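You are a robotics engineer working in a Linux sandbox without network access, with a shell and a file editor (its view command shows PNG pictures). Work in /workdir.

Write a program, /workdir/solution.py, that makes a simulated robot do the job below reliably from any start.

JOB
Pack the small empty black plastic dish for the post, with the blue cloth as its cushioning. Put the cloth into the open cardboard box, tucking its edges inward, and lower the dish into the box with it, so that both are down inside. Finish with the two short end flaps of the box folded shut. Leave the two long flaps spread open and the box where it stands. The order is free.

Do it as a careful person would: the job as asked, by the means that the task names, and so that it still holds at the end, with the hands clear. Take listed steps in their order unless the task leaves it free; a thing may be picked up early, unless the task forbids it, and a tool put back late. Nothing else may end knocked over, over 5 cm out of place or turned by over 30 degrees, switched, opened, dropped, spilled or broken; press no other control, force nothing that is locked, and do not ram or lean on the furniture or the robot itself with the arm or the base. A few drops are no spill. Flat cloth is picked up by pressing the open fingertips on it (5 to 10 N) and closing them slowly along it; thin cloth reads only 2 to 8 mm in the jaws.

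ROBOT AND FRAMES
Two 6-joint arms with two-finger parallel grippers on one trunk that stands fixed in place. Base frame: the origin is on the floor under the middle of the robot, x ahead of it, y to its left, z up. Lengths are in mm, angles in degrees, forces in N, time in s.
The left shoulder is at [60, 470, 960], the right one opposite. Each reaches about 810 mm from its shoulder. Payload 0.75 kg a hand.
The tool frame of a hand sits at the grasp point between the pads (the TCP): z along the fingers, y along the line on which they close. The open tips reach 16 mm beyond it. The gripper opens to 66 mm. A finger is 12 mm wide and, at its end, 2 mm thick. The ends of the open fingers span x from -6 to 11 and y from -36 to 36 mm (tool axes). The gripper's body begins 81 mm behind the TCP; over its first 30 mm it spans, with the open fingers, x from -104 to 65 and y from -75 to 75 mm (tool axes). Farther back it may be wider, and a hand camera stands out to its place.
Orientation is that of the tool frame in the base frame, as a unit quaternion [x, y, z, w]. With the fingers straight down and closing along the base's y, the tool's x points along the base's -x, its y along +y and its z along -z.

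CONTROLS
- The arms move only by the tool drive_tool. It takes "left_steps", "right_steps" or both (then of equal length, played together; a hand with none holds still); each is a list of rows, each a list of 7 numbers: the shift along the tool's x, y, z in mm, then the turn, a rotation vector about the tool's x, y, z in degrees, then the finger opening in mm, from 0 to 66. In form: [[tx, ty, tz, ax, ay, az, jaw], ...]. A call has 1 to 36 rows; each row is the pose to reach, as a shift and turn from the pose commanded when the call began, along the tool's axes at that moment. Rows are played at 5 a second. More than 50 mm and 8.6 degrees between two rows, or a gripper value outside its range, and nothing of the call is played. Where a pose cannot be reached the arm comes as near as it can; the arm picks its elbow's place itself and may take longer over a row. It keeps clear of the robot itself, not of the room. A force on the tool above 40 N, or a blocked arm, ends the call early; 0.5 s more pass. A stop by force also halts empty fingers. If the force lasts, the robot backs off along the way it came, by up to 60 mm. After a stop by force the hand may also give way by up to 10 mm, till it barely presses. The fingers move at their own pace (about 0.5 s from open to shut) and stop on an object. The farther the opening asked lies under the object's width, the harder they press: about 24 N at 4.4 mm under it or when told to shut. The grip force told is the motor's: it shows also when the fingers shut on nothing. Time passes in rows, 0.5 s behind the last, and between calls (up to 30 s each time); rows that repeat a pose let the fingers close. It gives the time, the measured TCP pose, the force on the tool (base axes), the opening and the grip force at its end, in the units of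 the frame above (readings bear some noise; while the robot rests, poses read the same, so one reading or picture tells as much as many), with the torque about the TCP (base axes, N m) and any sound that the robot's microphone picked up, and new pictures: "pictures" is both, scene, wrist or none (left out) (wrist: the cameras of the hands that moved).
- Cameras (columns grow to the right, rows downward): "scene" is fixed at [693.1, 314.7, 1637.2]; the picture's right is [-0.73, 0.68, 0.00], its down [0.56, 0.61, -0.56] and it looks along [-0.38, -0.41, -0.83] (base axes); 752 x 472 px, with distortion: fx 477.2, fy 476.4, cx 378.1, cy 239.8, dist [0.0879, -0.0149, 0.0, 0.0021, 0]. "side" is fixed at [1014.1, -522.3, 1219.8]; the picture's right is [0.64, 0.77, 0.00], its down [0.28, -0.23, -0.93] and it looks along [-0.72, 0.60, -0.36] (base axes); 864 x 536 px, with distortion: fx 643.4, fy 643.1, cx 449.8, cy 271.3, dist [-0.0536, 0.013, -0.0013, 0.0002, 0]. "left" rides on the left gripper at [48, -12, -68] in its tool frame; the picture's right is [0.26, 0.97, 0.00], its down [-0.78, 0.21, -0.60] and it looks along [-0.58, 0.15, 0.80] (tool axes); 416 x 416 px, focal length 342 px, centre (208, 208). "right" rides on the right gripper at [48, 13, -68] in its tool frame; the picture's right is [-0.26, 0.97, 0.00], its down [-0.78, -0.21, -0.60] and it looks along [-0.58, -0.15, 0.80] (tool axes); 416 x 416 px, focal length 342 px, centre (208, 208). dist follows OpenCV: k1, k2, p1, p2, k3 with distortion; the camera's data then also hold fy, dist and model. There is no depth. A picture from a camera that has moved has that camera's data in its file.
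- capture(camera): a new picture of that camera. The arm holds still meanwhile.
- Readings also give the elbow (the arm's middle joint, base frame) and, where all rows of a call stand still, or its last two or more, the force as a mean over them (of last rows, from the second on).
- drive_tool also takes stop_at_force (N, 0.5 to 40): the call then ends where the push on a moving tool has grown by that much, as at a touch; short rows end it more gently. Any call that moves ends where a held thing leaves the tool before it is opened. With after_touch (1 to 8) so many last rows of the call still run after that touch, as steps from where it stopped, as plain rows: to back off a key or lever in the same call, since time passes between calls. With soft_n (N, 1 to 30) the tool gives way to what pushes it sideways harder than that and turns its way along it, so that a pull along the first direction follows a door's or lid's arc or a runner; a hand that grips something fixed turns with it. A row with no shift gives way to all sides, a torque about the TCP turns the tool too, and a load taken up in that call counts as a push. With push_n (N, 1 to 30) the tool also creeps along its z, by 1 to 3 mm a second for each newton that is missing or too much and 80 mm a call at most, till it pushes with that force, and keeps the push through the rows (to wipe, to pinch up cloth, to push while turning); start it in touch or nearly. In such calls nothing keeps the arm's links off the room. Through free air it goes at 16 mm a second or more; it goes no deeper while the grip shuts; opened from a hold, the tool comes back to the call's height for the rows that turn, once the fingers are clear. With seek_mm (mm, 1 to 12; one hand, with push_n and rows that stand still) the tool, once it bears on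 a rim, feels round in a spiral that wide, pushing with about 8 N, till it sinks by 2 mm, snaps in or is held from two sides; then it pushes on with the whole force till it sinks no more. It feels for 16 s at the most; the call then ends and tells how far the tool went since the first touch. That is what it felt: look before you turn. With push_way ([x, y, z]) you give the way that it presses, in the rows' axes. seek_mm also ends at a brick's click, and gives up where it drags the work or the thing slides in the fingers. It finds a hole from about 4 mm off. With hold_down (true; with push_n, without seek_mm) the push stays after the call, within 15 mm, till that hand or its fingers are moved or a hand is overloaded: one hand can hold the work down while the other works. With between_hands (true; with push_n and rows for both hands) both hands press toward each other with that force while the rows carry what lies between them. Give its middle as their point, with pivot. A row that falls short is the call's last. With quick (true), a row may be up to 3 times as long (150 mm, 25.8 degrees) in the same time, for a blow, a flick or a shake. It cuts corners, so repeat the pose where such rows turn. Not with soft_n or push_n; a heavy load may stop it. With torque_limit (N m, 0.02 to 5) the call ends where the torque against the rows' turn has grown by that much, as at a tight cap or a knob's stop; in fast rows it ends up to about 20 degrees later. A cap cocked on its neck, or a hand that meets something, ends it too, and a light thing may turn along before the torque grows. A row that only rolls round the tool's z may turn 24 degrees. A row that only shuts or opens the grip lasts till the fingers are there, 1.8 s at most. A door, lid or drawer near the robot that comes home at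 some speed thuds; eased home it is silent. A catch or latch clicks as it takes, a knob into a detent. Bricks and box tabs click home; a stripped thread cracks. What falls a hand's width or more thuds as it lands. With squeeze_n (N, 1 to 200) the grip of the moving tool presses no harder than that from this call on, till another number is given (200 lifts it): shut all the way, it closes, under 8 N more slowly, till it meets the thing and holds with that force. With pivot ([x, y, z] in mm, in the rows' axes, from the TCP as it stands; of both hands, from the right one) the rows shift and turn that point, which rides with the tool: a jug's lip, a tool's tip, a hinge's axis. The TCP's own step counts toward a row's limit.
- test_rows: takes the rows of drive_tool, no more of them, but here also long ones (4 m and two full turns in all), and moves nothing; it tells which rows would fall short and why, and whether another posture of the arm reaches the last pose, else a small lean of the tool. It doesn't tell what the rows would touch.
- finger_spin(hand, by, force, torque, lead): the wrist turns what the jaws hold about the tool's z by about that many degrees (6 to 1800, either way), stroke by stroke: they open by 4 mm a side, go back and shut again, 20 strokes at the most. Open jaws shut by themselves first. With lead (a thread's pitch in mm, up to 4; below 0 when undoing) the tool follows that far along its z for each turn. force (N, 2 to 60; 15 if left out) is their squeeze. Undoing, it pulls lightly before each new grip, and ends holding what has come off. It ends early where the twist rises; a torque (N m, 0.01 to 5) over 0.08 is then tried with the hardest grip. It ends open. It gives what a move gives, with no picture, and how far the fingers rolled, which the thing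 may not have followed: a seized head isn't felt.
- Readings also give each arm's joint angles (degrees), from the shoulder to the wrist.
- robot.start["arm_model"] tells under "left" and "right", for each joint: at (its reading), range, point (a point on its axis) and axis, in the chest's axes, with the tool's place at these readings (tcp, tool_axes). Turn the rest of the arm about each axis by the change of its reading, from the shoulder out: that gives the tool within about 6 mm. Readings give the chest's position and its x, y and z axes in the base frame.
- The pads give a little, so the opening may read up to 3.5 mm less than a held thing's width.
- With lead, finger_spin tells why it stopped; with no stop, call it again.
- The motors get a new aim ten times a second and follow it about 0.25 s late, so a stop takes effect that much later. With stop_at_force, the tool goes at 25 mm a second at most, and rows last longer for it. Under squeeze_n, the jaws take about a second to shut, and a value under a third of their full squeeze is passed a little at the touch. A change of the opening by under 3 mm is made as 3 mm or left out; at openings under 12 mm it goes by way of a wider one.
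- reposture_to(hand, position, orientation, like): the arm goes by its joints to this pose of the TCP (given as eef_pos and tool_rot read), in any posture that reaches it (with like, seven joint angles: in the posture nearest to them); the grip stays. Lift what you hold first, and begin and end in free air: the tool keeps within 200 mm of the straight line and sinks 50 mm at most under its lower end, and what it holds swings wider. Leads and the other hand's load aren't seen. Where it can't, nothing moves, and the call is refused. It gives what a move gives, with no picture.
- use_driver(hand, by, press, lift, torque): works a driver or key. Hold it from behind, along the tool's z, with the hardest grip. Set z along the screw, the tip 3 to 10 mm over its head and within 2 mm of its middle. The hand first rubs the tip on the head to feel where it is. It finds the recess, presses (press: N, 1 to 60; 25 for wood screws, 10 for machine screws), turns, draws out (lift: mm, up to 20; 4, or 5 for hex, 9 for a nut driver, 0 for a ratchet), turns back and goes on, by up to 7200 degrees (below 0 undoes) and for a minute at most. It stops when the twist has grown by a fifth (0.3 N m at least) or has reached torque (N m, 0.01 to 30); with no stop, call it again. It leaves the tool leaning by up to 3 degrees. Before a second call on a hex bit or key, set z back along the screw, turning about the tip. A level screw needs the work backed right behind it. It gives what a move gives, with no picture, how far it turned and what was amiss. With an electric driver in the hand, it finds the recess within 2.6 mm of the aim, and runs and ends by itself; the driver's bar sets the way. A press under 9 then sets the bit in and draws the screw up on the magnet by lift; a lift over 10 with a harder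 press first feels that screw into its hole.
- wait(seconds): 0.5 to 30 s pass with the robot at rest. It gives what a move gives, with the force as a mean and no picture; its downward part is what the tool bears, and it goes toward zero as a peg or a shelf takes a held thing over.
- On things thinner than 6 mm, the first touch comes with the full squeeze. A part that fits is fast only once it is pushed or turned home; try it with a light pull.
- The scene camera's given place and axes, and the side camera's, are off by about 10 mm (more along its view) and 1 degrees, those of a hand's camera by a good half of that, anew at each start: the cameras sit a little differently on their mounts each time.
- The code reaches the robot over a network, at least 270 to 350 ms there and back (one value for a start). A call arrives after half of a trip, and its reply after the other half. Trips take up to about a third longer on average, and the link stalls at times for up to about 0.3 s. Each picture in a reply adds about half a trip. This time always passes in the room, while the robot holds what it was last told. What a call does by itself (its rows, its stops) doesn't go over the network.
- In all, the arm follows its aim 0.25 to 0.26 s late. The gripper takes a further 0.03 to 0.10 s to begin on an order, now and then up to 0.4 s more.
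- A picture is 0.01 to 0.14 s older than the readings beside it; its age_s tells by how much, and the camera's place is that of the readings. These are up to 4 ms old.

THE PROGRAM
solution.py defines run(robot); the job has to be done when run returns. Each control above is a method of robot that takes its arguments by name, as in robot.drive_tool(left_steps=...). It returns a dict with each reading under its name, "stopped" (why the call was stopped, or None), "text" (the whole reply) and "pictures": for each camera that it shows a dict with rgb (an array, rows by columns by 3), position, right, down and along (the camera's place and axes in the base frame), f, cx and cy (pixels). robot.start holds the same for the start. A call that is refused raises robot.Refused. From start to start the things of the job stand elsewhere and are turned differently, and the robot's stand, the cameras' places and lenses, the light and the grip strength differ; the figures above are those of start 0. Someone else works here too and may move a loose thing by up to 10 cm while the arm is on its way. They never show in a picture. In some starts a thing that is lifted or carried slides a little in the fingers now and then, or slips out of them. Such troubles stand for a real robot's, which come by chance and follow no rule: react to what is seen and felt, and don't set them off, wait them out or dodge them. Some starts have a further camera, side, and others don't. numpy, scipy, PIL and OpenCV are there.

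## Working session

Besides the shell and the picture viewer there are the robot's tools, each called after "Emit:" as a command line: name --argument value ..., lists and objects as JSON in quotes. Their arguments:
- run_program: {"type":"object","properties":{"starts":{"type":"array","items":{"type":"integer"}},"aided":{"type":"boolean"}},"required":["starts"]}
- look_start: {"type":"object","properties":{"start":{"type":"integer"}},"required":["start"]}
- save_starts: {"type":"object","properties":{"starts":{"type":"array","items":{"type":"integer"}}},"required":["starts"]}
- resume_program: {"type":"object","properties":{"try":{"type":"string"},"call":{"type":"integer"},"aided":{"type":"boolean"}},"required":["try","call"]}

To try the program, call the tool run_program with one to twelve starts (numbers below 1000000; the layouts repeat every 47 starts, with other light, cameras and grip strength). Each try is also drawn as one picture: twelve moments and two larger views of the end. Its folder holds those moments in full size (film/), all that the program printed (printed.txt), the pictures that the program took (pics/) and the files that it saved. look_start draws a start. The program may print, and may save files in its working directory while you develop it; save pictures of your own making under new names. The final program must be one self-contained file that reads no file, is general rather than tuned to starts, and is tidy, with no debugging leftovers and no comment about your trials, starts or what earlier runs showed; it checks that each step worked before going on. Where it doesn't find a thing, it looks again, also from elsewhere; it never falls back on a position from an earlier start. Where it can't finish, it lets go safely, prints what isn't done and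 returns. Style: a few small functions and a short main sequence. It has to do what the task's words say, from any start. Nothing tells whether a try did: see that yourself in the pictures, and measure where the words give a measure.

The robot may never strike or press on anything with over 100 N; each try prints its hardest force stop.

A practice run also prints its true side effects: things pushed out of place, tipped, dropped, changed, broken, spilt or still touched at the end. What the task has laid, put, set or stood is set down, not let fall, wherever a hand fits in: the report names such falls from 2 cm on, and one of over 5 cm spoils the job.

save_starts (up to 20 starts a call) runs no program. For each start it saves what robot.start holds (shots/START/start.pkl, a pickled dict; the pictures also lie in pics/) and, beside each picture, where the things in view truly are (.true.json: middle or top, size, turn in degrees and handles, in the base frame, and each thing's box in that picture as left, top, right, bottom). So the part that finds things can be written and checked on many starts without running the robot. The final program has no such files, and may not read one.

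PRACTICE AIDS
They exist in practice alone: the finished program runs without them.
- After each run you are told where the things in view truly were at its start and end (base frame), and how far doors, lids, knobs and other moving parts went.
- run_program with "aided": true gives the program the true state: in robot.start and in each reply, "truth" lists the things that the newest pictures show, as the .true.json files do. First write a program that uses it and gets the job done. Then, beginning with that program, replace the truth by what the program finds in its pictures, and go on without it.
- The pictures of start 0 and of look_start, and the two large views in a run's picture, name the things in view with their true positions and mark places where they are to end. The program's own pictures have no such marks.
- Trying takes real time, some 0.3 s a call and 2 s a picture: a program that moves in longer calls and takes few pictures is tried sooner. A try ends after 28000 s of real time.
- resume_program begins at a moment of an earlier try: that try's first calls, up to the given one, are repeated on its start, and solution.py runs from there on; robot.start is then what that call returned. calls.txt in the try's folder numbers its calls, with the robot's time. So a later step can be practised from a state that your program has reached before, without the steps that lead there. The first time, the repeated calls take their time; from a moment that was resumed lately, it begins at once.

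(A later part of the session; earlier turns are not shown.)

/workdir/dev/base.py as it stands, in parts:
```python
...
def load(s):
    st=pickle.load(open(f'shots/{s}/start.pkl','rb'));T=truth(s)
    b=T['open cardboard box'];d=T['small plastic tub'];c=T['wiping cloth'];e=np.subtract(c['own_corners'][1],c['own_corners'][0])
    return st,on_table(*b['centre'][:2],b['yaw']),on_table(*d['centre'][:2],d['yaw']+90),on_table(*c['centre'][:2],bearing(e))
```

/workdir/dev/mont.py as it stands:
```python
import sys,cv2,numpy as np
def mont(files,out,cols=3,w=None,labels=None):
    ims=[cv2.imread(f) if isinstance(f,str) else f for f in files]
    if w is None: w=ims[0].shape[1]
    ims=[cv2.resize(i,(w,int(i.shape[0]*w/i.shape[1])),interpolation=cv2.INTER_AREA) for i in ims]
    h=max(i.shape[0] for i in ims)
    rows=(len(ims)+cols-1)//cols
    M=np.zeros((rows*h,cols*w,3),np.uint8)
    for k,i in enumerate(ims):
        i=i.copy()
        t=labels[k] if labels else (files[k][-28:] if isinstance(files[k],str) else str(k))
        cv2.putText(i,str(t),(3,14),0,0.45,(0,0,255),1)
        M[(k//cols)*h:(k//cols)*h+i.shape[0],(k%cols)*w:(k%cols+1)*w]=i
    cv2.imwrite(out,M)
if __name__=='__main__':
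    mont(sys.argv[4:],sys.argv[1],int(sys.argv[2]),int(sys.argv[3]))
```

```bash
cd /workdir; cat src/p4.py src/p5.py; cat dev/build.sh dev/debug.py dev/x1.py dev/key.py | cut -c1-220
```

```text
# Finding the things

class Unfinished(Exception):
    """A step of the job cannot be done."""


class Bench:
    """The two arms, and where the things were last seen."""

    SIGHT = {"box": (RIM, 330), "dish": (DISH_Z, 260), "cloth": (0, 460)}   # height and distance of a look

    def __init__(self, robot):
        readings = dict(robot.start)
        self.robot, self.arms = robot, [Arm(robot, side, readings) for side in ("left", "right")]
        self.flaps = {0: FLAP_OPEN, 180: FLAP_OPEN}
        self.places = {}

    def view(self, arm=None):
        """A new picture from this arm's hand, or from the scene camera."""
        camera = arm.side if arm else "scene"
        view = View(self.robot.capture(camera=camera)["pictures"][camera], [p for a in self.arms for p in a.shape()])
        if arm:
            view.pose = corrected(arm.read_pose(), arm.error) @ inv(arm.read_pose()) @ view.pose
        return view

    def obstacles(self, without=None):
        flaps = {end: angle for end, angle in self.flaps.items() if end != without}
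        return apply(self.places["box"], dotted(box_plates(flaps)))

    def park(self, arm):
        rest = arm.facing(arm.shoulder + (220, -60 * arm.sign, 130))
        if norm((arm.pose() - rest)[:3, 3]) > 30:
            arm.travel(rest)

    def make_way(self, arm):
        self.park(next(other for other in self.arms if other is not arm))

    def spot(self, view, name, within=None):
        """The thing's pose in this picture, or None. With within, only that near its last place."""
        allowed = np.min([norm((GRID - arm.shoulder)[..., :2], axis=2) for arm in self.arms], axis=0) < 830
        if within:
            allowed = np.clip(1 - 0.08 * norm(GRID - self.places[name][:3, 3], axis=2) / within, 0, 1)
            allowed *= allowed > 0.92
        if name != "box":
            view.hide(apply(self.places["box"], box_plates(self.flaps)))
        colour, shape = {"box": (view.card(), box_plates(self.flaps)), "dish": (view.dark(), DISH_SHAPE),
                         "cloth": (view.blue(), CLOTH_SHAPE)}[name]
        eye = view.pose[:3, 3]
        allowed = allowed * (norm((GRID - eye)[..., :2], axis=2) < 2 * (eye[2] - TABLE))
        score, pose = match(view, colour, shape, OPENING if name == "box" else [], allowed)
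        if name in self.places and pose[:, 0] @ self.places[name][:, 0] < 0:
            pose = pose @ turn(Z, 180)
        return pose if score > 0.55 else None

    def look_at(self, arm, point, distance):
        """Point the hand's camera at a place from the shoulder's side, and take a picture."""
        for lean in range(0, 46, 2):
            pose = arm.facing(point, lean) @ shift(0.44 * distance - 48, -0.07 * distance * arm.sign, 68 - 0.89 * distance)
            pose[2, 3] = max(pose[2, 3], TRAVEL - 30)
            if not arm.strain(pose).any():
                break
        self.make_way(arm)
        arm.travel(pose, TRAVEL - 30, WIDE)
        return self.view(arm)

    def search(self, name):
        """Find a thing anywhere: in the scene picture, else by looking over the table with both hands."""
        def views():
            yield self.view()
            for arm in self.arms:
                self.park(arm)
            yield self.view()
            for angle, arm in product((30, 55, 5, -20), self.arms):
                point = apply(on_table(*arm.shoulder[:2], -angle * arm.sign), 540 * X)
                yield self.look_at(arm, point, 500)

        for view in views():
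            pose = self.spot(view, name)
            if pose is not None:
                self.places[name] = pose
                return
        raise Unfinished(f"the {name} was not found")

    def inspect(self, arm, name):
        """Measure a thing's pose from close by with this arm's camera, and return the picture."""
        height, distance = self.SIGHT[name]
        for attempt in range(5):
            expected = self.places[name][:3, 3]
            view = self.look_at(arm, expected + height * Z, distance + 15 * attempt)
            pose = self.spot(view, name, within=180)
            if pose is None:
                self.search(name)
                continue
            self.places[name] = pose
            if norm(pose[:3, 3] - expected) < 60 and (name == "cloth" or self.refine(arm, view, name)):
                return view
        raise Unfinished(f"the {name} could not be measured")

    def refine(self, arm, view, name):
        pose, plates = self.places[name], box_plates(self.flaps) if name == "box" else []
        edges, doubt = (box_edges(plates), (10, 3, 3)) if name == "box" else (dish_edges(view, pose), (2, 0.5, 0.5))
        pose, error, share = fit_edges(view, edges, plates, pose, arm.read_pose(), arm.error, doubt)
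        if share > 0.5:
            self.places[name], arm.error = pose, error
        return share > 0.5

    def nearest_arm(self, *names):
        return min(self.arms, key=lambda arm: max(arm.distance(self.places[name][:3, 3]) for name in names))


# The cloth

def cloth_ways(bench, arm):
    """Pinch the cloth near its middle, and lay it along the box with its ridge lengthwise."""
    box, middle, obstacles = bench.places["box"], bench.places["cloth"][:3, 3], bench.obstacles()

    def way(flip, x, y, lean, pitch, tilt):
        pinch = arm.facing(middle + (15 * x, 15 * y, 3), 25 * lean) @ shift(z=-TIP)
        laid = box @ turn(Z, flip) @ shift(z=RIM - 25) @ turn([20 * tilt, 20 * pitch, 0]) @ DOWN
        return {"pinch": (pinch, WIDE, obstacles), "laid": (laid, 20, obstacles)}

    return [(arm, partial(way, flip)) for flip in (0, 180)]


def pinch_cloth(arm, pinch):
    """Press the open fingertips on the cloth and close them slowly along it."""
    arm.move(shift(z=8) @ pinch)
    press = {"push_n": 7, "push_way": (pinch[:3, :3].T @ -Z).tolist()}
    arm.jaw = 0.0
    arm.drive([[0, 0, 0, 0, 0, 0, jaw] for jaw in [WIDE] * 10 + list(np.linspace(62, 0, 16)) + [0, 0]], **press)


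def lay_cloth(bench, arm, laid, hang):
    """Draw the hanging edges over the rim into the box, then lay the cloth down and let go."""
    box = bench.places["box"]

    def at(x, y, z):
        return shift(*apply(box, (x, y, z)) - laid[:3, 3]) @ laid

    gather = RIM + hang - 40
    return (arm.travel(at(0, 0, RIM + hang + 35), TABLE + RIM + hang + 60)
            and arm.move(at(0, 0, gather), step=20)
            and arm.move(at(0, 70, gather), at(0, -70, gather), at(0, 0, gather), step=20)
            and arm.move(at(0, 0, RIM + 60), step=20)
            and arm.move(laid, step=15)
            and arm.grip(20) and arm.move(shift(z=110) @ laid))


def pack_cloth(bench):
    bench.search("cloth")
    arm = bench.nearest_arm("cloth", "box")
    bench.inspect(arm, "box")
    bench.inspect(arm, "cloth")
    _, _, poses = plan(cloth_ways(bench, arm), 5)
    arm.travel(shift(z=70) @ poses["pinch"])
    pinch_cloth(arm, poses["pinch"])
    hang = norm(apply(bench.places["cloth"], CLOTH_SHAPE[0]) - apply(poses["pinch"], TIP * Z), axis=1).max()
    lay_cloth(bench, arm, poses["laid"], hang)
    bench.inspect(arm, "box")


# The dish

def dish_ways(bench, arms):
    """Pinch one of the dish's walls so that the same hand can also set it down in the box."""
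    box, dish, obstacles = bench.places["box"], bench.places["dish"], bench.obstacles()

    def way(arm, wall, flip, yaw, lean, tilt, x, y, pitch, roll, skew):
        rim = turn(Z, wall) @ shift((DISH_Y if wall % 180 else DISH_X) - 3.5, 0, DISH_Z - 5)
        hand = turn(X, 15 * lean) @ DOWN @ turn(Z, flip)
        pinch = dish @ rim @ turn(Y, TAPER + 8 * tilt) @ hand
        seat = box @ shift(15 * x, 5 * y, FLOOR + 18) @ turn([7 * roll, 7 * pitch, 4 * skew]) @ turn(Z, yaw)
        seated = seat @ rim @ turn(Y, TAPER) @ hand
        return {"above": (arm.eased(pinch @ shift(z=-60)), 36, obstacles), "pinch": (pinch, 36, obstacles),
                "over": (arm.eased(shift(z=45) @ seated), 4, obstacles), "seated": (seated, 14, obstacles)}

    return [(choice[0], partial(way, *choice)) for choice in product(arms, (0, 90, 180, 270), (90, -90), (0, 180))]


def pack_dish(bench):
    bench.search("dish")
    _, arm, _ = plan(dish_ways(bench, bench.arms), 7)
    bench.inspect(arm, "box")
    bench.inspect(arm, "dish")
    _, _, poses = plan(dish_ways(bench, [arm]), 7)
    arm.travel(poses["above"], TRAVEL - 30)
    arm.move(poses["pinch"], jaw=36, step=15)
    arm.grip(0)
    arm.move(shift(z=50) @ poses["pinch"], step=15)
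    arm.travel(shift(z=130) @ poses["seated"], TRAVEL - 20)
    arm.move(poses["seated"], step=12)
    arm.grip(14)
    arm.move(poses["seated"] @ shift(z=-35), step=12)
    arm.move(shift(z=100) @ arm.pose())
    bench.inspect(arm, "box")


# The flaps

def on_flap(frame, angle, radius, side, hand):
    """The fingertips at a radius along the flap, pointing at its hinge; side is toward its outer face."""
    return frame @ turn(Y, angle) @ shift(-side, 0, radius) @ hand @ shift(z=-TIP)


def flap_ways(bench, arms, end):
    """Pinch the flap and turn it well past upright, since a mere push would slide the light box."""
    frame, obstacles = bench.places["box"] @ hinge(end), bench.obstacles(without=end)

    def way(arm, flip, lean, first, last, y):
        at, hand = frame @ shift(y=12 * y), turn(X, 15 * lean) @ DOWN @ turn(Z, flip)
        start, stop = 12 * first, 42 + 5 * last
        return {"above": (arm.eased(on_flap(at, start, 70, 12, hand)), 60, obstacles),
                "astride": (on_flap(at, start, 16, 12, hand), 60, obstacles),
                "pinched": (on_flap(at, start, 16, 0, hand), 0, obstacles),
                "halfway": (on_flap(at, (start + stop) / 2, 16, 0, hand), 0, obstacles),
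                "turned": (on_flap(at, stop, 16, 0, hand), 0, obstacles),
                "drawn": (arm.eased(on_flap(at, stop, 75, 6, hand)), 20, obstacles),
                "pressed": (at @ shift(34, 0, 1) @ turn(Y, start) @ hand @ shift(z=-TIP), 0, obstacles)}

    return [(choice[0], partial(way, *choice)) for choice in product(arms, (90, -90))]


def fold_flap(bench, end):
    _, arm, _ = plan(flap_ways(bench, bench.arms, end), 4)
    bench.inspect(arm, "box")
    _, _, poses = plan(flap_ways(bench, [arm], end), 4)
    arm.travel(poses["above"], jaw=60)
    arm.move(poses["astride"], step=15)
    arm.move(poses["pinched"], jaw=0, step=2)
    arm.move(poses["halfway"], poses["turned"], step=20)
    arm.grip(20)
    arm.move(poses["drawn"], step=15)
    frame = bench.places["box"] @ hinge(end)
    def at(u, w):
        return shift(*frame[:3, :3] @ (u - 34, 0, w - 1)) @ poses["pressed"]
    arm.move(at(20, 75), jaw=0)
    arm.move(at(20, 30), at(30, 16), at(34, -1), step=10)
    arm.move(at(34, 70))
    bench.flaps[end] = FLAP_SHUT
    bench.inspect(arm, "box")


def run(robot):
    bench = Bench(robot)
    bench.search("box")
    pack_cloth(bench)
    pack_dish(bench)
    for end in bench.flaps:
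        fold_flap(bench, end)
    for arm in bench.arms:
        bench.park(arm)
#!/bin/bash
# usage: build.sh [extra files...]
cd /workdir && cat src/p1.py src/p2.py src/p2b.py src/p3.py src/p4.py src/p5.py "$@" > solution.py && python3 -m py_compile solution.py && wc -l solution.py


# ---- development hooks ----
import time as _time, pickle as _pickle, sys as _sys, traceback as _tb
np.set_printoptions(precision=1, suppress=True, linewidth=200)
_T, _t0, _n, _LOG, _J = {}, _time.time(), [0], [], []
_SNAP = globals().get("_SNAP", ())
def _take(rep):
    for t in rep.get("truth") or []: _T[t["name"]] = t
def _tell():
    if "open cardboard box" not in _T: return
    b, d, c = _T["open cardboard box"], _T.get("small plastic tub"), _T.get("wiping cloth")
    B = inv(on_table(*b["centre"][:2], b["yaw"]))
    print("      TRUE box", b["centre"], b["yaw"], b["tilt"], "flaps", [_T[n + " box flap"]["now"] for n in ("left", "right", "front", "rear")],
          d and ("dish", d["centre"], str(apply(B, d["centre"])), (d["yaw"] - b["yaw"]) % 180 - 90, d["tilt"], d["foot_top_z"]),
          c and ("cloth", str(apply(B, c["centre"])), c["top_z"], str(apply(B, c["own_corners"]).round().astype(int).tolist())))
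class _Spy:
    def __init__(s, robot): s.r, s.start, s.Refused = robot, robot.start, robot.Refused; _take(robot.start)
    def __getattr__(s, name):
        def call(**kw):
            rep = getattr(s.r, name)(**kw); _take(rep); _n[0] += 1
            if rep.get("stopped") or "push_n" in kw: print("   TEXT", [l for l in rep["text"].split("\n") if not l.startswith(("left_", "right_", "chest", "t:", "truth"))])
            return rep
        return call
def _where():
    f = _sys._getframe(2); names = []
    while f:
        if f.f_code.co_name not in ("follow", "run", "_run", "<module>", "make_way") and f.f_globals is globals() and not f.f_code.co_name.startswith("_"): names.append(f.f_code.co_name)
        f = f.f_back
    return names
_drive = Arm.drive
def _drive2(s, rows, **kw):
    aim, cmd = s.pose_at(s.aim), s.command
    ok = _drive(s, rows, **kw); w = _where(); r = s.read_pose()
    _J.append((s.side, w, s.joints(cmd), s.joints(r), s.joints(aim), s.lead.copy()))
    print(f"#{_n[0]} {s.side[0]} {'<'.join(w[:2])} t={s.readings['t']:.0f}/{_time.time()-_t0:.0f} at={aim[:3,3].round()} err={r[:3,3]-aim[:3,3]} F={np.round(s.reading('force'))} jaw={s.reading('opening')}/{s.reading('gra
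    if set(w[:2]) & set(_SNAP):
        s.robot.capture(camera="side" if "side" in s.robot.start["pictures"] else "scene"); _tell()
    return ok
Arm.drive = _drive2
_view = Bench.view
def _view2(s, arm=None):
    v = _view(s, arm); v.tag = f"{_n[0]:03d}_{arm.side if arm else 'scene'}"; return v
Bench.view = _view2
_vinit = View.__init__
def _vinit2(s, pic, shape): _vinit(s, pic, shape); s.pic, s.shape0 = pic, shape
View.__init__ = _vinit2
_match = match
def match(view, colour, shape, *a):
    sc, p = _match(view, colour, shape, *a); print(f"   match {view.tag} {len(shape)}x{len(shape[0])} score={sc:.2f} at={p[:2,3]} yaw={bearing(p[:,0]):.0f}"); return sc, p
_fit = fit_edges
def fit_edges(view, edges, plates, pose, hand, error, doubt):
    _LOG.append(dict(tag=view.tag, pic=view.pic, shape=view.shape0, hand=hand, error=error, pose=pose, box=len(plates) > 0, truth=dict(_T)))
    p, e, sh = _fit(view, edges, plates, pose, hand, error, doubt)
    _LOG[-1].update(fit=p, cam=view.pose)
    print(f"   fit {view.tag} at={p[:2,3]} yaw={bearing(p[:,0]):.1f} error={e} share={sh:.2f}", [flap_angle(view, p, end) for end in (0, 180)] if len(plates) else ""); _tell()
    im = cv2.resize(view.pic["rgb"][..., ::-1], None, fx=1.5, fy=1.5)
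    for u in edge_points(view, edges, plates, p, view.pose)[1]: cv2.circle(im, tuple(np.int32((u + .5) * 1.5)), 1, (0, 0, 255), -1)
    cv2.imwrite(f"fit_{view.tag}.png", im)
    return p, e, sh
_plan = plan
def plan(ways, n):
    r = _plan(ways, n); print("   plan cost %.1f %s" % (r[0], r[1].side), {k: "%s %d" % (p[:3, 3].round(), np.degrees(np.arccos(-p[2, 2]))) for k, p in r[2].items() if k in ("pinch", "laid", "seated", "astride", "turned"
_run = run
def run(robot):
    try: _run(_Spy(robot))
    except Exception: _tb.print_exc(file=_sys.stdout)
    finally: _pickle.dump((_LOG, _J), open("log.pkl", "wb"))


_SNAP=("lay_x",)
def pack_x(bench, V):
    bench.search("cloth")
    arm = bench.nearest_arm("cloth", "box")
    bench.inspect(arm, "box")
    bench.inspect(arm, "cloth")
    box, cloth, obstacles = bench.places["box"], bench.places["cloth"], bench.obstacles()
    def way(edge, flip, end, x, y, lean, pitch, tilt):
        pinch = cloth @ turn(Z, edge) @ shift(V['at'][0] + 4 * x, V['at'][1] + 8 * y, 3) @ turn(Z, V['ridge'] + flip) @ turn(Y, 20 * lean) @ DOWN @ shift(z=-TIP)
        laid = box @ turn(Z, end) @ shift(V['path'][-1][0], 0, V['path'][-1][1]) @ turn([15 * tilt, 15 * pitch, 0]) @ turn(Z, V['roll'] + flip2) @ DOWN
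        return {"pinch": (pinch, WIDE, obstacles), "laid": (laid, 20, obstacles)}
    ways = []
    for flip2 in (0, 180):
        r = plan([(arm, partial(way, *c)) for c in product((0, 90, 180, 270), (0, 180), (0, 180))], 5); ways.append(r)
    _, _, poses = min(ways, key=lambda r: r[0])
    arm.travel(shift(z=70) @ poses["pinch"])
    pinch_cloth(arm, poses["pinch"])
    hang = norm(apply(cloth, CLOTH_SHAPE[0]) - apply(poses["pinch"], TIP * Z), axis=1).max()
    lay_x(bench, arm, poses["laid"], hang, V)
    bench.inspect(arm, "box")
def lay_x(bench, arm, laid, hang, V):
    box = bench.places["box"]
    if apply(inv(box), laid[:3, 3])[0] < 0: box = box @ turn(Z, 180)
    at = lambda x, y, z: shift(*apply(box, (x, y, z)) - laid[:3, 3]) @ laid
    g = RIM + hang - 45; x0 = V['x0']
    arm.travel(at(x0, 0, RIM + hang + 35), TABLE + RIM + hang + 60)
    arm.move(at(x0, 0, g), at(x0, 60, g), at(x0, -60, g), at(x0, 0, g), step=25)
    arm.move(*[at(x, 0, z if z > 0 else hang + z) for x, z in V['path']], step=20)
    arm.move(laid, jaw=20); arm.move(shift(z=110) @ laid)
VAR = {
 4: dict(at=(0, 0), ridge=0, roll=90, x0=-25, path=[(-25, -20), (20, 110), (55, 70)]),
 5: dict(at=(100, 0), ridge=0, roll=90, x0=-25, path=[(-25, -10), (-10, 200), (50, 130), (55, 75)]),
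 7: dict(at=(100, 0), ridge=0, roll=0, x0=-25, path=[(-25, -10), (-10, 200), (50, 130), (55, 75)]),
 19: dict(at=(85, 0), ridge=90, roll=90, x0=-25, path=[(-25, -10), (-10, 200), (50, 130), (55, 75)]),
 36: dict(at=(90, 90), ridge=45, roll=90, x0=-25, path=[(-25, -10), (-25, 230), (50, 140), (55, 75)]),
 39: dict(at=(0, 0), ridge=45, roll=90, x0=-25, path=[(-25, -20), (20, 110), (55, 70)]),
}
def run(robot):
    V = VAR[KEY[tuple(robot.start["left_eef_pos"])]]; print(V)
    bench = Bench(robot)
    bench.search("box")
    pack_x(bench, V)
    pack_dish(bench)
    print("\n" * 2500)

KEY = {(271.6, 102.0, 1058.6): 0, (370.7, 194.4, 1033.2): 1, (322.4, 147.7, 1033.3): 2, (283.8, 61.4, 1092.9): 3, (343.1, 89.5, 1032.6): 4, (336.3, 111.1, 1032.8): 5, (284.0, 61.9, 1090.5): 6, (260.8, 126.0, 1073.4): 7, 
```

```bash
cd /workdir; ls runs/011_start7 runs/011_start7/film runs/011_start7/pics | head -80; cat runs/011_start7/printed.txt | grep -v '^$' | cut -c1-330 | head -70
```

```text
runs/011_start7:
calls.txt
film
film.png
fit_005_right.png
fit_024_right.png
fit_028_left.png
fit_030_left.png
fit_041_left.png
log.pkl
pics
printed.txt
solution.py

runs/011_start7/film:
00_0s.png
01_0s.png
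02_9s.png
03_22s.png
04_39s.png
05_45s.png
06_61s.png
07_63s.png
08_77s.png
09_82s.png
10_96s.png
11_100s.png

runs/011_start7/pics:
000_left.json
000_left.png
000_right.json
000_right.png
000_scene.json
000_scene.png
000_side.json
000_side.png
001_scene.json
001_scene.png
002_scene.json
002_scene.png
006_right.json
006_right.png
008_right.json
008_right.png
016_side.json
016_side.png
018_side.json
018_side.png
021_side.json
021_side.png
023_side.json
023_side.png
026_side.json
026_side.png
028_side.json
028_side.png
031_right.json
031_right.png
032_scene.json
032_scene.png
036_left.json
036_left.png
039_left.json
039_left.png
053_left.json
053_left.png
{'at': (100, 0), 'ridge': 0, 'roll': 0, 'x0': -25, 'path': [(-25, -10), (-10, 200), (50, 130), (55, 75)]}
   match 001_scene 9x4 score=0.83 at=[404.7 -39. ] yaw=43
   match 002_scene 1x4 score=0.88 at=[ 585. -177.] yaw=137
#3 l travel<park t=6/10 at=[ 280.  410. 1090.] err=[ 0.1  2.  -1.5] F=[ 8. -4.  3.] jaw=65.9/0.0 
#4 r travel<look_at t=9/13 at=[ 326. -100. 1073.] err=[-0.2  0.8  0.5] F=[-12. -17.  -9.] jaw=65.9/0.0 
   match 005_right 9x4 score=0.82 at=[374.1 -29.3] yaw=46
   fit 005_right at=[378.4 -35.3] yaw=46.2 error=[-4.8 -1.  -1.3] share=0.98 [-6, -30]
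      TRUE box [389.0, -35.0, 804.0] -135.0 0 flaps [-30.0, -30.0, -80.0, -80.0] ('dish', [499.0, 139.0, 780.0], '[-200.8  -45.3   19. ]', 22.0, 0, [761.0, 799.0]) ('cloth', '[-28.3 231.9   3. ]', 766.0, '[[-153, 86, 3], [107, 106, 4], [91, 368, 3], [-168, 349, 4]]')
#6 r travel<look_at t=14/19 at=[ 434. -224. 1107.] err=[-0.3 -0.7  0.3] F=[-19. -12. -13.] jaw=65.9/0.0 
   match 007_right 1x4 score=0.83 at=[ 567. -171.] yaw=140
   plan cost 0.0 right {'pinch': '[ 503. -248.  780.] 0', 'laid': '[416.   4. 836.] 4'}
   plan cost 0.1 right {'pinch': '[ 503. -248.  780.] 0', 'laid': '[340. -75. 836.] 4'}
#8 r travel<pack_x t=22/31 at=[ 503. -248.  855.] err=[-0.  -3.3 -1. ] F=[3. 2. 5.] jaw=65.9/0.0 
#9 r move<pinch_cloth t=23/32 at=[ 503. -248.  793.] err=[-0.3 -0.8  0.3] F=[3. 2. 5.] jaw=65.9/0.1 
   TEXT ["right joints allow a turn about the tool's z of: [20.0, -330.0]"]
#10 r pinch_cloth<pack_x t=31/96 at=[ 503. -248.  793.] err=[  1.1   2.3 -12.3] F=[-2. -2. 12.] jaw=7.8/13.4 
#11 r travel<lay_x t=39/162 at=[ 361.  -53. 1151.] err=[-0.2  1.4 13.1] F=[ -9. -13. -10.] jaw=7.0/12.5 
      TRUE box [389.0, -35.0, 804.0] -135.0 0 flaps [-30.0, -30.0, -80.0, -80.0] ('dish', [499.0, 139.0, 780.0], '[-200.8  -45.3   19. ]', 22.0, 0, [761.0, 799.0]) ('cloth', '[ 39.6  -5.7 284. ]', 1171.0, '[[25, 28, 153], [-6, 23, 293], [-52, -27, 318], [50, -46, 141]]')
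#13 r travel<lay_x t=41/178 at=[ 361.  -53. 1151.] err=[-0.4  1.8 -4. ] F=[2. 1. 6.] jaw=7.4/11.8 
      TRUE box [389.0, -35.0, 804.0] -135.0 0 flaps [-30.0, -30.0, -80.0, -80.0] ('dish', [499.0, 139.0, 780.0], '[-200.8  -45.3   19. ]', 22.0, 0, [761.0, 799.0]) ('cloth', '[ 40.3  -6.4 269. ]', 1154.0, '[[21, 24, 138], [-2, 22, 276], [-54, -21, 301], [52, -49, 127]]')
#15 r move<lay_x t=45/225 at=[ 361.  -53. 1071.] err=[ 1.2 -1.6 -2. ] F=[-16. -22. -13.] jaw=7.4/12.3 
      TRUE box [389.0, -35.0, 804.0] -135.0 0 flaps [-30.0, -30.0, -80.0, -80.0] ('dish', [499.0, 139.0, 780.0], '[-200.8  -45.3   19. ]', 22.0, 0, [761.0, 799.0]) ('cloth', '[ 46.   -2.1 194. ]', 1072.0, '[[17, 20, 66], [12, 12, 194], [-47, 1, 219], [64, -42, 54]]')
#17 r move<lay_x t=50/273 at=[416.   4. 841.] err=[-0.7 -3.3 -3.5] F=[2. 4. 5.] jaw=7.0/12.0 
      TRUE box [389.0, -35.0, 804.0] -135.0 0 flaps [-30.0, -30.0, -80.0, -80.0] ('dish', [499.0, 139.0, 780.0], '[-200.8  -45.3   19. ]', 22.0, 0, [761.0, 799.0]) ('cloth', '[ 4.9 -2.1 31. ]', 840.0, '[[57, 28, 9], [-44, 14, 23], [-98, -16, 13], [77, -39, 9]]')
#19 r move<lay_x t=56/325 at=[416.   4. 841.] err=[-0.9 -4.1 -7.8] F=[-10. -11.   2.] jaw=20.3/0.0 
      TRUE box [389.0, -35.0, 804.0] -135.0 0 flaps [-30.1, -30.1, -80.0, -80.0] ('dish', [499.0, 139.0, 780.0], '[-200.8  -45.3   19. ]', 22.0, 0, [761.0, 799.0]) ('cloth', '[ 4.9 -2.1 31. ]', 840.0, '[[57, 28, 9], [-44, 14, 22], [-98, -16, 13], [77, -39, 9]]')
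#21 r move<lay_x t=58/341 at=[416.   4. 951.] err=[1.7 0.5 3. ] F=[19. 26.  5.] jaw=20.3/0.0 
      TRUE box [389.0, -35.0, 804.0] -135.0 0 flaps [-30.1, -30.1, -80.0, -80.0] ('dish', [499.0, 139.0, 780.0], '[-200.8  -45.3   19. ]', 22.0, 0, [761.0, 799.0]) ('cloth', '[ 1.4  0.  28. ]', 836.0, '[[57, 28, 9], [-43, 13, 19], [-98, -15, 14], [77, -39, 10]]')
#23 r travel<look_at t=61/345 at=[ 302. -100. 1077.] err=[ 3.1 -1.1 -2.8] F=[14. 19.  6.] jaw=65.5/0.1 
   match 024_right 9x4 score=0.85 at=[377.7 -34.8] yaw=46
   fit 024_right at=[378.4 -36. ] yaw=46.2 error=[-4.8 -1.3 -1.4] share=0.95 [-10, -30]
      TRUE box [389.0, -35.0, 804.0] -135.0 0 flaps [-30.1, -30.1, -80.0, -80.0] ('dish', [499.0, 139.0, 780.0], '[-200.8  -45.3   19. ]', 22.0, 0, [761.0, 799.0]) ('cloth', '[ 1.4  0.  28. ]', 836.0, '[[57, 28, 9], [-43, 13, 19], [-98, -15, 14], [77, -39, 10]]')
   match 025_scene 1x40 score=0.70 at=[513.1 144. ] yaw=69
   plan cost 2.0 left {'pinch': '[534. 198. 794.] 10', 'seated': '[413.   2. 827.] 1'}
#26 r travel<park t=69/358 at=[ 280. -410. 1095.] err=[ 2.3  0.4 -0.4] F=[11.  4.  6.] jaw=65.5/0.1 
#27 l travel<look_at t=72/362 at=[ 303.   41. 1069.] err=[ 0.9 -2.5  2.2] F=[-12.  20. -11.] jaw=65.9/0.1 
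   match 028_left 9x4 score=0.81 at=[396.9 -46.7] yaw=43
   fit 028_left at=[389.6 -45.2] yaw=44.5 error=[8.6 0.9 2. ] share=0.97 [84, -32]
      TRUE box [389.0, -35.0, 804.0] -135.0 0 flaps [-30.1, -30.1, -80.0, -80.0] ('dish', [499.0, 139.0, 780.0], '[-200.8  -45.3   19. ]', 22.0, 0, [761.0, 799.0]) ('cloth', '[ 1.4  0.  28. ]', 836.0, '[[57, 28, 9], [-43, 13, 19], [-98, -15, 14], [77, -39, 10]]')
#29 l travel<look_at t=77/369 at=[449. 168. 954.] err=[-1.8  2.4 -4.2] F=[-2.  1.  3.] jaw=65.9/0.0 
   match 030_left 1x40 score=0.85 at=[501. 135.] yaw=66
   fit 030_left at=[503.6 132.9] yaw=65.6 error=[10.5  0.8  1.8] share=0.89 
      TRUE box [389.0, -35.0, 804.0] -135.0 0 flaps [-30.1, -30.1, -80.0, -80.0] ('dish', [499.0, 139.0, 780.0], '[-200.8  -45.3   19. ]', 22.0, 0, [761.0, 799.0]) ('cloth', '[ 1.4  0.  28. ]', 836.0, '[[57, 28, 9], [-43, 13, 19], [-98, -15, 14], [77, -39, 10]]')
   plan cost 2.4 left {'pinch': '[527. 185. 794.] 10', 'seated': '[423.  -8. 829.] 6'}
#31 l travel<pack_dish t=82/376 at=[527. 197. 842.] err=[-1.2 -0.7  0.2] F=[ 3. -2.  5.] jaw=65.9/0.1 
#32 l move<pack_dish t=83/378 at=[527. 185. 784.] err=[ 2.9 -1.3  2. ] F=[-15.   9.   4.] jaw=35.9/0.1 
#33 l grip<pack_dish t=85/380 at=[527. 185. 784.] err=[ 4.5 -2.9  2.2] F=[-4.  2.  5.] jaw=2.0/20.5 
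#34 l move<pack_dish t=86/383 at=[527. 185. 834.] err=[ 2.6 -1.7  1.7] F=[-0.  1. -8.] jaw=2.0/21.0 
#35 l travel<pack_dish t=90/388 at=[423.  -8. 948.] err=[ 1.3 -1.8  2.5] F=[-16.  22.  -6.] jaw=2.0/21.1 
#36 l move<pack_dish t=93/401 at=[423.  -8. 818.] err=[1.9 0.4 5.5] F=[-14.  17.   4.] jaw=2.3/21.2 
#37 l grip<pack_dish t=94/410 at=[423.  -8. 818.] err=[2.1 0.5 2.6] F=[-3.  3.  4.] jaw=14.0/0.0 
#38 l move<pack_dish t=96/411 at=[420.  -6. 853.] err=[ 3.3 -0.3  3.5] F=[ 3. -3. -7.] jaw=14.0/0.1 
#39 l move<pack_dish t=98/413 at=[420.  -6. 953.] err=[-0.5  3.4 -3.8] F=[ 1. -2. -7.] jaw=14.0/0.0 
#40 l travel<look_at t=100/416 at=[ 309.   37. 1055.] err=[1.9 0.8 1.1] F=[ 12. -21.   7.] jaw=65.9/0.1 
   match 041_left 9x4 score=0.82 at=[390.9 -46.6] yaw=43
   fit 041_left at=[388.4 -45.5] yaw=44.3 error=[8.9 1.  2.3] share=0.98 [84, -32]
      TRUE box [389.0, -35.0, 804.0] -135.0 0 flaps [-30.1, -30.1, -80.0, -80.0] ('dish', [380.0, -32.0, 815.0], '[ 4.2 -8.5 54. ]', 1.0, 9, [788.0, 843.0]) ('cloth', '[ 2.8  1.4 21. ]', 815.0, '[[57, 28, 9], [-43, 13, 18], [-98, -15, 14], [77, -39, 9]]')
```

View /workdir/start0/pics/000_scene.png

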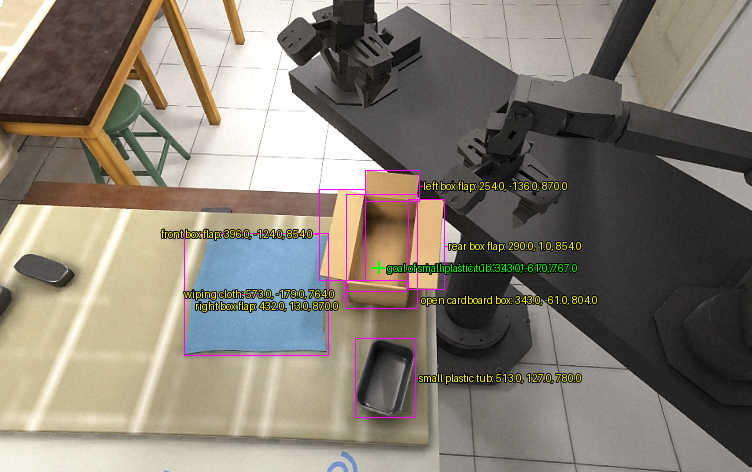

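```bash
cd /workdir; python3 - <<'E'
import json
t=json.load(open('shots/0/pics/000_scene.true.json'))
for x in (t if isinstance(t,list) else t.get('things',t)): print(x)
E
for s in 19 36 5 39; do echo == $s; grep TRUE runs/011_start$s/printed.txt | cut -c1-400 | sed -e 's/.*flaps//' | tail -11; done
```

```text
{'name': 'wiping cloth', 'centre': [573.0, -179.0, 764.0], 'corners': [[585.0, -360.0, 764.0], [755.0, -163.0, 765.0], [558.0, 12.0, 764.0], [388.0, -185.0, 765.0]], 'top_z': 766.0, 'own_corners': [[558.0, 12.0, 764.0], [388.0, -185.0, 765.0], [585.0, -360.0, 764.0], [755.0, -163.0, 765.0]], 'lies_open': 1.0, 'box': [184, 233, 328, 355]}
{'name': 'box', 'top': [343.0, -61.0, 767.0], 'size': [202.0, 110.0], 'yaw': 40.0}
{'name': 'small plastic tub', 'centre': [513.0, 127.0, 780.0], 'size': [78.0, 122.0, 38.0], 'yaw': -59.0, 'tilt': 0, 'foot_top_z': [761.0, 799.0], 'box': [355, 338, 415, 417]}
{'name': 'left box flap', 'centre': [254.0, -136.0, 870.0], 'handles': [[247.0, -142.0, 886.0]], 'moves': 'turns', 'axis': [-0.64, 0.76, 0.0], 'pivot': [266.0, -127.0, 847.0], 'now': -30.0, 'shut_open': [90.0, -12.0], 'box': [365, 170, 419, 201]}
{'name': 'right box flap', 'centre': [432.0, 13.0, 870.0], 'handles': [[439.0, 19.0, 886.0]], 'moves': 'turns', 'axis': [0.64, -0.76, 0.0], 'pivot': [420.0, 4.0, 847.0], 'now': -30.0, 'shut_open': [90.0, -12.0], 'box': [345, 280, 406, 291]}
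{'name': 'rear box flap', 'centre': [290.0, 1.0, 854.0], 'handles': [[278.0, 16.0, 857.0]], 'moves': 'turns', 'axis': [0.76, 0.64, 0.0], 'pivot': [308.0, -19.0, 850.0], 'now': -80.0, 'shut_open': [90.0, -12.0], 'box': [408, 199, 444, 289]}
{'name': 'front box flap', 'centre': [396.0, -124.0, 854.0], 'handles': [[408.0, -139.0, 857.0]], 'moves': 'turns', 'axis': [-0.76, -0.64, 0.0], 'pivot': [378.0, -104.0, 850.0], 'now': -80.0, 'shut_open': [90.0, -12.0], 'box': [319, 189, 365, 280]}
{'name': 'open cardboard box', 'centre': [343.0, -61.0, 804.0], 'size': [208.0, 116.0, 86.0], 'yaw': 40.0, 'tilt': 0, 'foot_top_z': [761.0, 847.0], 'box': [346, 194, 417, 308]}
== 19
 [-30.0, -30.0, -80.0, -80.0] ('dish', [552.0, 110.0, 780.0], '[264.5  70.1  19. ]', 77.0, 0, [761.0, 799.0]) ('cloth', '[ 156.7 -198.8    3. ]', 766.0, '[[227, -21, 3], [-13, -124, 4], [88, -367, 3], [327, -264, 4]]')
 [-30.0, -30.0, -80.0, -80.0] ('dish', [552.0, 110.0, 780.0], '[264.5  70.1  19. ]', 77.0, 0, [761.0, 799.0]) ('cloth', '[ 10.7 -85.3 264. ]', 1153.0, '[[-39, -79, 115], [55, -145, 285], [86, -73, 312], [3, -59, 134]]')
 [-30.0, -30.0, -80.0, -80.0] ('dish', [552.0, 110.0, 780.0], '[264.5  70.1  19. ]', 77.0, 0, [761.0, 799.0]) ('cloth', '[-18.7 -13.2 240. ]', 1126.0, '[[-68, -46, 97], [56, -14, 263], [28, 50, 282], [-36, 10, 107]]')
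 [-30.0, -30.0, -80.0, -80.0] ('dish', [552.0, 110.0, 780.0], '[264.5  70.1  19. ]', 77.0, 0, [761.0, 799.0]) ('cloth', '[-25.4 -13.2 163. ]', 1048.0, '[[-85, -31, 23], [46, -15, 183], [37, 29, 206], [-42, 0, 29]]')
 [-30.0, -30.0, -80.0, -80.0] ('dish', [552.0, 110.0, 780.0], '[264.5  70.1  19. ]', 77.0, 0, [761.0, 799.0]) ('cloth', '[-4.4 -9.  32. ]', 829.0, '[[-87, -25, 9], [67, -32, 9], [58, 52, 15], [-47, 16, 9]]')
 [-30.0, -30.0, -80.0, -80.0] ('dish', [552.0, 110.0, 780.0], '[264.5  70.1  19. ]', 77.0, 0, [761.0, 799.0]) ('cloth', '[-4.4 -9.  32. ]', 830.0, '[[-87, -25, 9], [67, -32, 9], [58, 52, 15], [-47, 16, 9]]')
 [-30.0, -30.0, -80.0, -80.0] ('dish', [552.0, 110.0, 780.0], '[264.5  70.1  19. ]', 77.0, 0, [761.0, 799.0]) ('cloth', '[-0.8 -8.5 31. ]', 828.0, '[[-87, -25, 9], [68, -32, 9], [58, 53, 15], [-46, 16, 10]]')
 [-30.0, -30.0, -80.0, -80.0] ('dish', [552.0, 110.0, 780.0], '[264.5  70.1  19. ]', 77.0, 0, [761.0, 799.0]) ('cloth', '[-0.8 -8.5 31. ]', 828.0, '[[-87, -25, 9], [68, -32, 9], [58, 53, 15], [-46, 16, 10]]')
 [-30.0, -30.0, -80.0, -80.0] ('dish', [552.0, 110.0, 780.0], '[264.5  70.1  19. ]', 77.0, 0, [761.0, 799.0]) ('cloth', '[-0.8 -8.5 31. ]', 828.0, '[[-87, -25, 9], [68, -32, 9], [58, 53, 15], [-46, 16, 10]]')
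 [-30.0, -30.0, -80.0, -80.0] ('dish', [552.0, 110.0, 780.0], '[264.5  70.1  19. ]', 77.0, 0, [761.0, 799.0]) ('cloth', '[-0.8 -8.5 31. ]', 828.0, '[[-87, -25, 9], [68, -32, 9], [58, 53, 15], [-46, 16, 10]]')
 [-30.0, -30.0, -80.0, -80.0] ('dish', [332.0, -66.0, 822.0], '[-10.4   8.4  61. ]', 4.0, 4, [797.0, 846.0]) ('cloth', '[-1.3 -7.2 25. ]', 817.0, '[[-87, -25, 9], [69, -30, 9], [59, 52, 15], [-46, 17, 11]]')
== 36
 [-30.0, -30.0, -80.0, -80.0] ('dish', [518.0, 95.0, 780.0], '[-187.3  -37.5   19. ]', 2.0, 0, [761.0, 799.0]) ('cloth', '[-57.6 210.1   3. ]', 766.0, '[[-166, 52, 3], [91, 99, 4], [47, 358, 3], [-209, 312, 4]]')
 [-30.0, -30.0, -80.0, -80.0] ('dish', [518.0, 95.0, 780.0], '[-187.3  -37.5   19. ]', 2.0, 0, [761.0, 799.0]) ('cloth', '[-34.8 -20.7 290. ]', 1185.0, '[[4, -70, 125], [-88, -14, 202], [-41, 55, 396], [-98, -31, 242]]')
 [-30.0, -30.0, -80.0, -80.0] ('dish', [518.0, 95.0, 780.0], '[-187.3  -37.5   19. ]', 2.0, 0, [761.0, 799.0]) ('cloth', '[-26.7 -23.4 209. ]', 1105.0, '[[0, -28, 50], [-77, -27, 121], [-35, 54, 320], [-88, -39, 157]]')
 [-30.0, -30.0, -80.0, -80.0] ('dish', [518.0, 95.0, 780.0], '[-187.3  -37.5   19. ]', 2.0, 0, [761.0, 799.0]) ('cloth', '[34.3 -8.5 32. ]', 851.0, '[[-41, -51, 9], [-43, -5, 10], [44, 53, 63], [-62, -18, 14]]')
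 [-30.1, -30.1, -80.0, -80.0] ('dish', [518.0, 95.0, 780.0], '[-187.3  -37.5   19. ]', 2.0, 0, [761.0, 799.0]) ('cloth', '[35.7 -8.3 32. ]', 852.0, '[[-41, -51, 9], [-43, -5, 10], [44, 53, 63], [-62, -18, 14]]')
 [-30.1, -30.1, -80.0, -80.0] ('dish', [518.0, 95.0, 780.0], '[-187.3  -37.5   19. ]', 2.0, 0, [761.0, 799.0]) ('cloth', '[35.1 -9.1 33. ]', 853.0, '[[-41, -51, 9], [-42, -4, 9], [46, 53, 65], [-62, -16, 13]]')
 [-30.1, -30.1, -80.0, -80.0] ('dish', [518.0, 95.0, 780.0], '[-187.3  -37.5   19. ]', 2.0, 0, [761.0, 799.0]) ('cloth', '[35.1 -9.1 33. ]', 853.0, '[[-41, -51, 9], [-42, -4, 9], [46, 53, 65], [-62, -16, 13]]')
 [-30.1, -30.1, -80.0, -80.0] ('dish', [518.0, 95.0, 780.0], '[-187.3  -37.5   19. ]', 2.0, 0, [761.0, 799.0]) ('cloth', '[35.1 -9.1 33. ]', 853.0, '[[-41, -51, 9], [-42, -4, 9], [46, 53, 65], [-62, -16, 13]]')
 [-30.1, -30.1, -80.0, -80.0] ('dish', [518.0, 95.0, 780.0], '[-187.3  -37.5   19. ]', 2.0, 0, [761.0, 799.0]) ('cloth', '[35.1 -9.1 33. ]', 853.0, '[[-41, -51, 9], [-42, -4, 9], [46, 53, 65], [-62, -16, 13]]')
 [-24.5, -30.1, -80.0, -80.0] ('dish', [433.0, -38.0, 804.0], '[-36.8  11.8  43. ]', 0.0, 20, [765.0, 842.0]) ('cloth', '[37.9 -8.8 29. ]', 843.0, '[[-40, -50, 9], [-41, -5, 9], [68, 52, 47], [-62, -14, 10]]')
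== 5
 [-30.0, -30.0, -80.0, -80.0] ('dish', [548.0, 111.0, 780.0], '[246.3  36.3  19. ]', 46.0, 0, [761.0, 799.0]) ('cloth', '[ 100.5 -215.6    3. ]', 766.0, '[[198, -51, 3], [-55, -115, 4], [7, -371, 3], [259, -307, 4]]')
 [-30.0, -30.0, -80.0, -80.0] ('dish', [548.0, 111.0, 780.0], '[246.3  36.3  19. ]', 46.0, 0, [761.0, 799.0]) ('cloth', '[ 23.3 -22.5 258. ]', 1159.0, '[[71, -31, 119], [-11, 21, 292], [-29, 28, 296], [13, -20, 117]]')
 [-30.0, -30.0, -80.0, -80.0] ('dish', [548.0, 111.0, 780.0], '[246.3  36.3  19. ]', 46.0, 0, [761.0, 799.0]) ('cloth', '[ 16.7 -21.5 162. ]', 1063.0, '[[68, -26, 22], [-17, 16, 195], [-31, 20, 197], [5, -15, 22]]')
 [-30.0, -30.0, -80.0, -80.0] ('dish', [548.0, 111.0, 780.0], '[246.3  36.3  19. ]', 46.0, 0, [761.0, 799.0]) ('cloth', '[-16.7 -15.2  35. ]', 848.0, '[[72, -36, 11], [-50, 52, 9], [-57, 42, 9], [13, -10, 9]]')
 [-30.0, -30.0, -80.0, -80.0] ('dish', [548.0, 111.0, 780.0], '[246.3  36.3  19. ]', 46.0, 0, [761.0, 799.0]) ('cloth', '[-16.7 -15.2  35. ]', 850.0, '[[72, -36, 11], [-50, 52, 9], [-57, 42, 9], [13, -10, 9]]')
 [-30.0, -30.0, -80.0, -80.0] ('dish', [548.0, 111.0, 780.0], '[246.3  36.3  19. ]', 46.0, 0, [761.0, 799.0]) ('cloth', '[-18.4 -14.   35. ]', 851.0, '[[72, -36, 11], [-47, 53, 9], [-57, 42, 9], [13, -10, 9]]')
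 [-30.0, -30.0, -80.0, -80.0] ('dish', [548.0, 111.0, 780.0], '[246.3  36.3  19. ]', 46.0, 0, [761.0, 799.0]) ('cloth', '[-18.4 -14.   35. ]', 851.0, '[[72, -36, 11], [-47, 53, 9], [-57, 42, 9], [13, -10, 9]]')
 [-30.0, -30.0, -80.0, -80.0] ('dish', [548.0, 111.0, 780.0], '[246.3  36.3  19. ]', 46.0, 0, [761.0, 799.0]) ('cloth', '[-18.4 -14.   35. ]', 851.0, '[[72, -36, 11], [-47, 53, 9], [-57, 42, 9], [13, -10, 9]]')
 [-30.0, -30.0, -80.0, -80.0] ('dish', [548.0, 111.0, 780.0], '[246.3  36.3  19. ]', 46.0, 0, [761.0, 799.0]) ('cloth', '[-18.4 -14.   35. ]', 851.0, '[[72, -36, 11], [-47, 53, 9], [-57, 42, 9], [13, -10, 9]]')
 [-30.1, -30.1, -80.0, -80.0] ('dish', [353.0, -55.0, 821.0], '[-8.6 12.1 60. ]', 6.0, 31, [773.0, 868.0]) ('cloth', '[-21.4 -13.1  28. ]', 831.0, '[[74, -34, 11], [-53, 53, 8], [-58, 50, 9], [13, -10, 8]]')
== 39
 [-30.0, -30.0, -80.0, -80.0] ('dish', [508.0, 70.0, 780.0], '[-208.4  -68.6   19. ]', -62.0, 0, [761.0, 799.0]) ('cloth', '[-110.1  242.8    3. ]', 766.0, '[[-190, 68, 3], [55, 158, 4], [-33, 406, 3], [-277, 317, 4]]')
 [-30.0, -30.0, -80.0, -80.0] ('dish', [508.0, 70.0, 780.0], '[-208.4  -68.6   19. ]', -62.0, 0, [761.0, 799.0]) ('cloth', '[-28.3  -1.5 218. ]', 1066.0, '[[-62, -70, 126], [-34, -2, 126], [14, 42, 158], [-49, -8, 123]]')
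 [-30.0, -30.0, -80.0, -80.0] ('dish', [508.0, 70.0, 780.0], '[-208.4  -68.6   19. ]', -62.0, 0, [761.0, 799.0]) ('cloth', '[-19.2   0.4 133. ]', 982.0, '[[-56, -51, 40], [-24, 2, 42], [23, 38, 79], [-39, -1, 40]]')
 [-30.0, -30.0, -80.0, -80.0] ('dish', [508.0, 70.0, 780.0], '[-208.4  -68.6   19. ]', -62.0, 0, [761.0, 799.0]) ('cloth', '[16.1  0.2 42. ]', 854.0, '[[1, -51, 9], [24, 52, 10], [-12, 41, 15], [-20, -17, 11]]')
 [-30.1, -30.1, -80.0, -80.0] ('dish', [508.0, 70.0, 780.0], '[-208.4  -68.6   19. ]', -62.0, 0, [761.0, 799.0]) ('cloth', '[15.2  0.7 41. ]', 853.0, '[[1, -51, 9], [24, 52, 10], [-12, 41, 15], [-20, -17, 11]]')
 [-30.1, -30.1, -80.0, -80.0] ('dish', [508.0, 70.0, 780.0], '[-208.4  -68.6   19. ]', -62.0, 0, [761.0, 799.0]) ('cloth', '[27.3 -0.3 33. ]', 845.0, '[[-7, -51, 10], [24, 52, 10], [-9, 42, 21], [-18, -18, 14]]')
 [-30.1, -30.1, -80.0, -80.0] ('dish', [508.0, 70.0, 780.0], '[-208.4  -68.6   19. ]', -62.0, 0, [761.0, 799.0]) ('cloth', '[27.3 -0.3 33. ]', 845.0, '[[-7, -51, 10], [24, 52, 10], [-9, 42, 21], [-18, -18, 14]]')
 [-30.1, -30.1, -80.0, -80.0] ('dish', [508.0, 70.0, 780.0], '[-208.4  -68.6   19. ]', -62.0, 0, [761.0, 799.0]) ('cloth', '[27.3 -0.3 33. ]', 845.0, '[[-7, -51, 10], [24, 52, 10], [-9, 42, 21], [-18, -18, 14]]')
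 [-30.1, -30.1, -80.0, -80.0] ('dish', [508.0, 70.0, 780.0], '[-208.4  -68.6   19. ]', -62.0, 0, [761.0, 799.0]) ('cloth', '[27.3 -0.3 33. ]', 845.0, '[[-7, -51, 10], [24, 52, 10], [-9, 42, 21], [-18, -18, 14]]')
 [-30.1, -30.1, -80.0, -80.0] ('dish', [382.0, -63.0, 810.0], '[-33.2 -12.5  49. ]', -2.0, 28, [765.0, 855.0]) ('cloth', '[27.8  0.6 26. ]', 821.0, '[[-8, -49, 9], [25, 53, 9], [-14, 51, 25], [-16, -19, 10]]')
```

```bash
cd /workdir; ls runs/011_start19/pics/*right.png runs/011_start19/pics/*left.png; python3 dev/mont.py dev/m1.png 4 400 runs/011_start7/pics/031_right.png runs/011_start7/pics/053_left.png $(ls runs/011_start19/fit_*.png | sed -n '2p;$p') $(ls runs/011_start36/fit_*.png | sed -n '2p;$p') $(ls runs/011_start5/fit_*.png | sed -n '2p;$p')
```

```text
runs/011_start19/pics/000_left.png
runs/011_start19/pics/000_right.png
runs/011_start19/pics/006_right.png
runs/011_start19/pics/008_right.png
runs/011_start19/pics/031_right.png
runs/011_start19/pics/036_left.png
runs/011_start19/pics/039_left.png
runs/011_start19/pics/053_left.png
```

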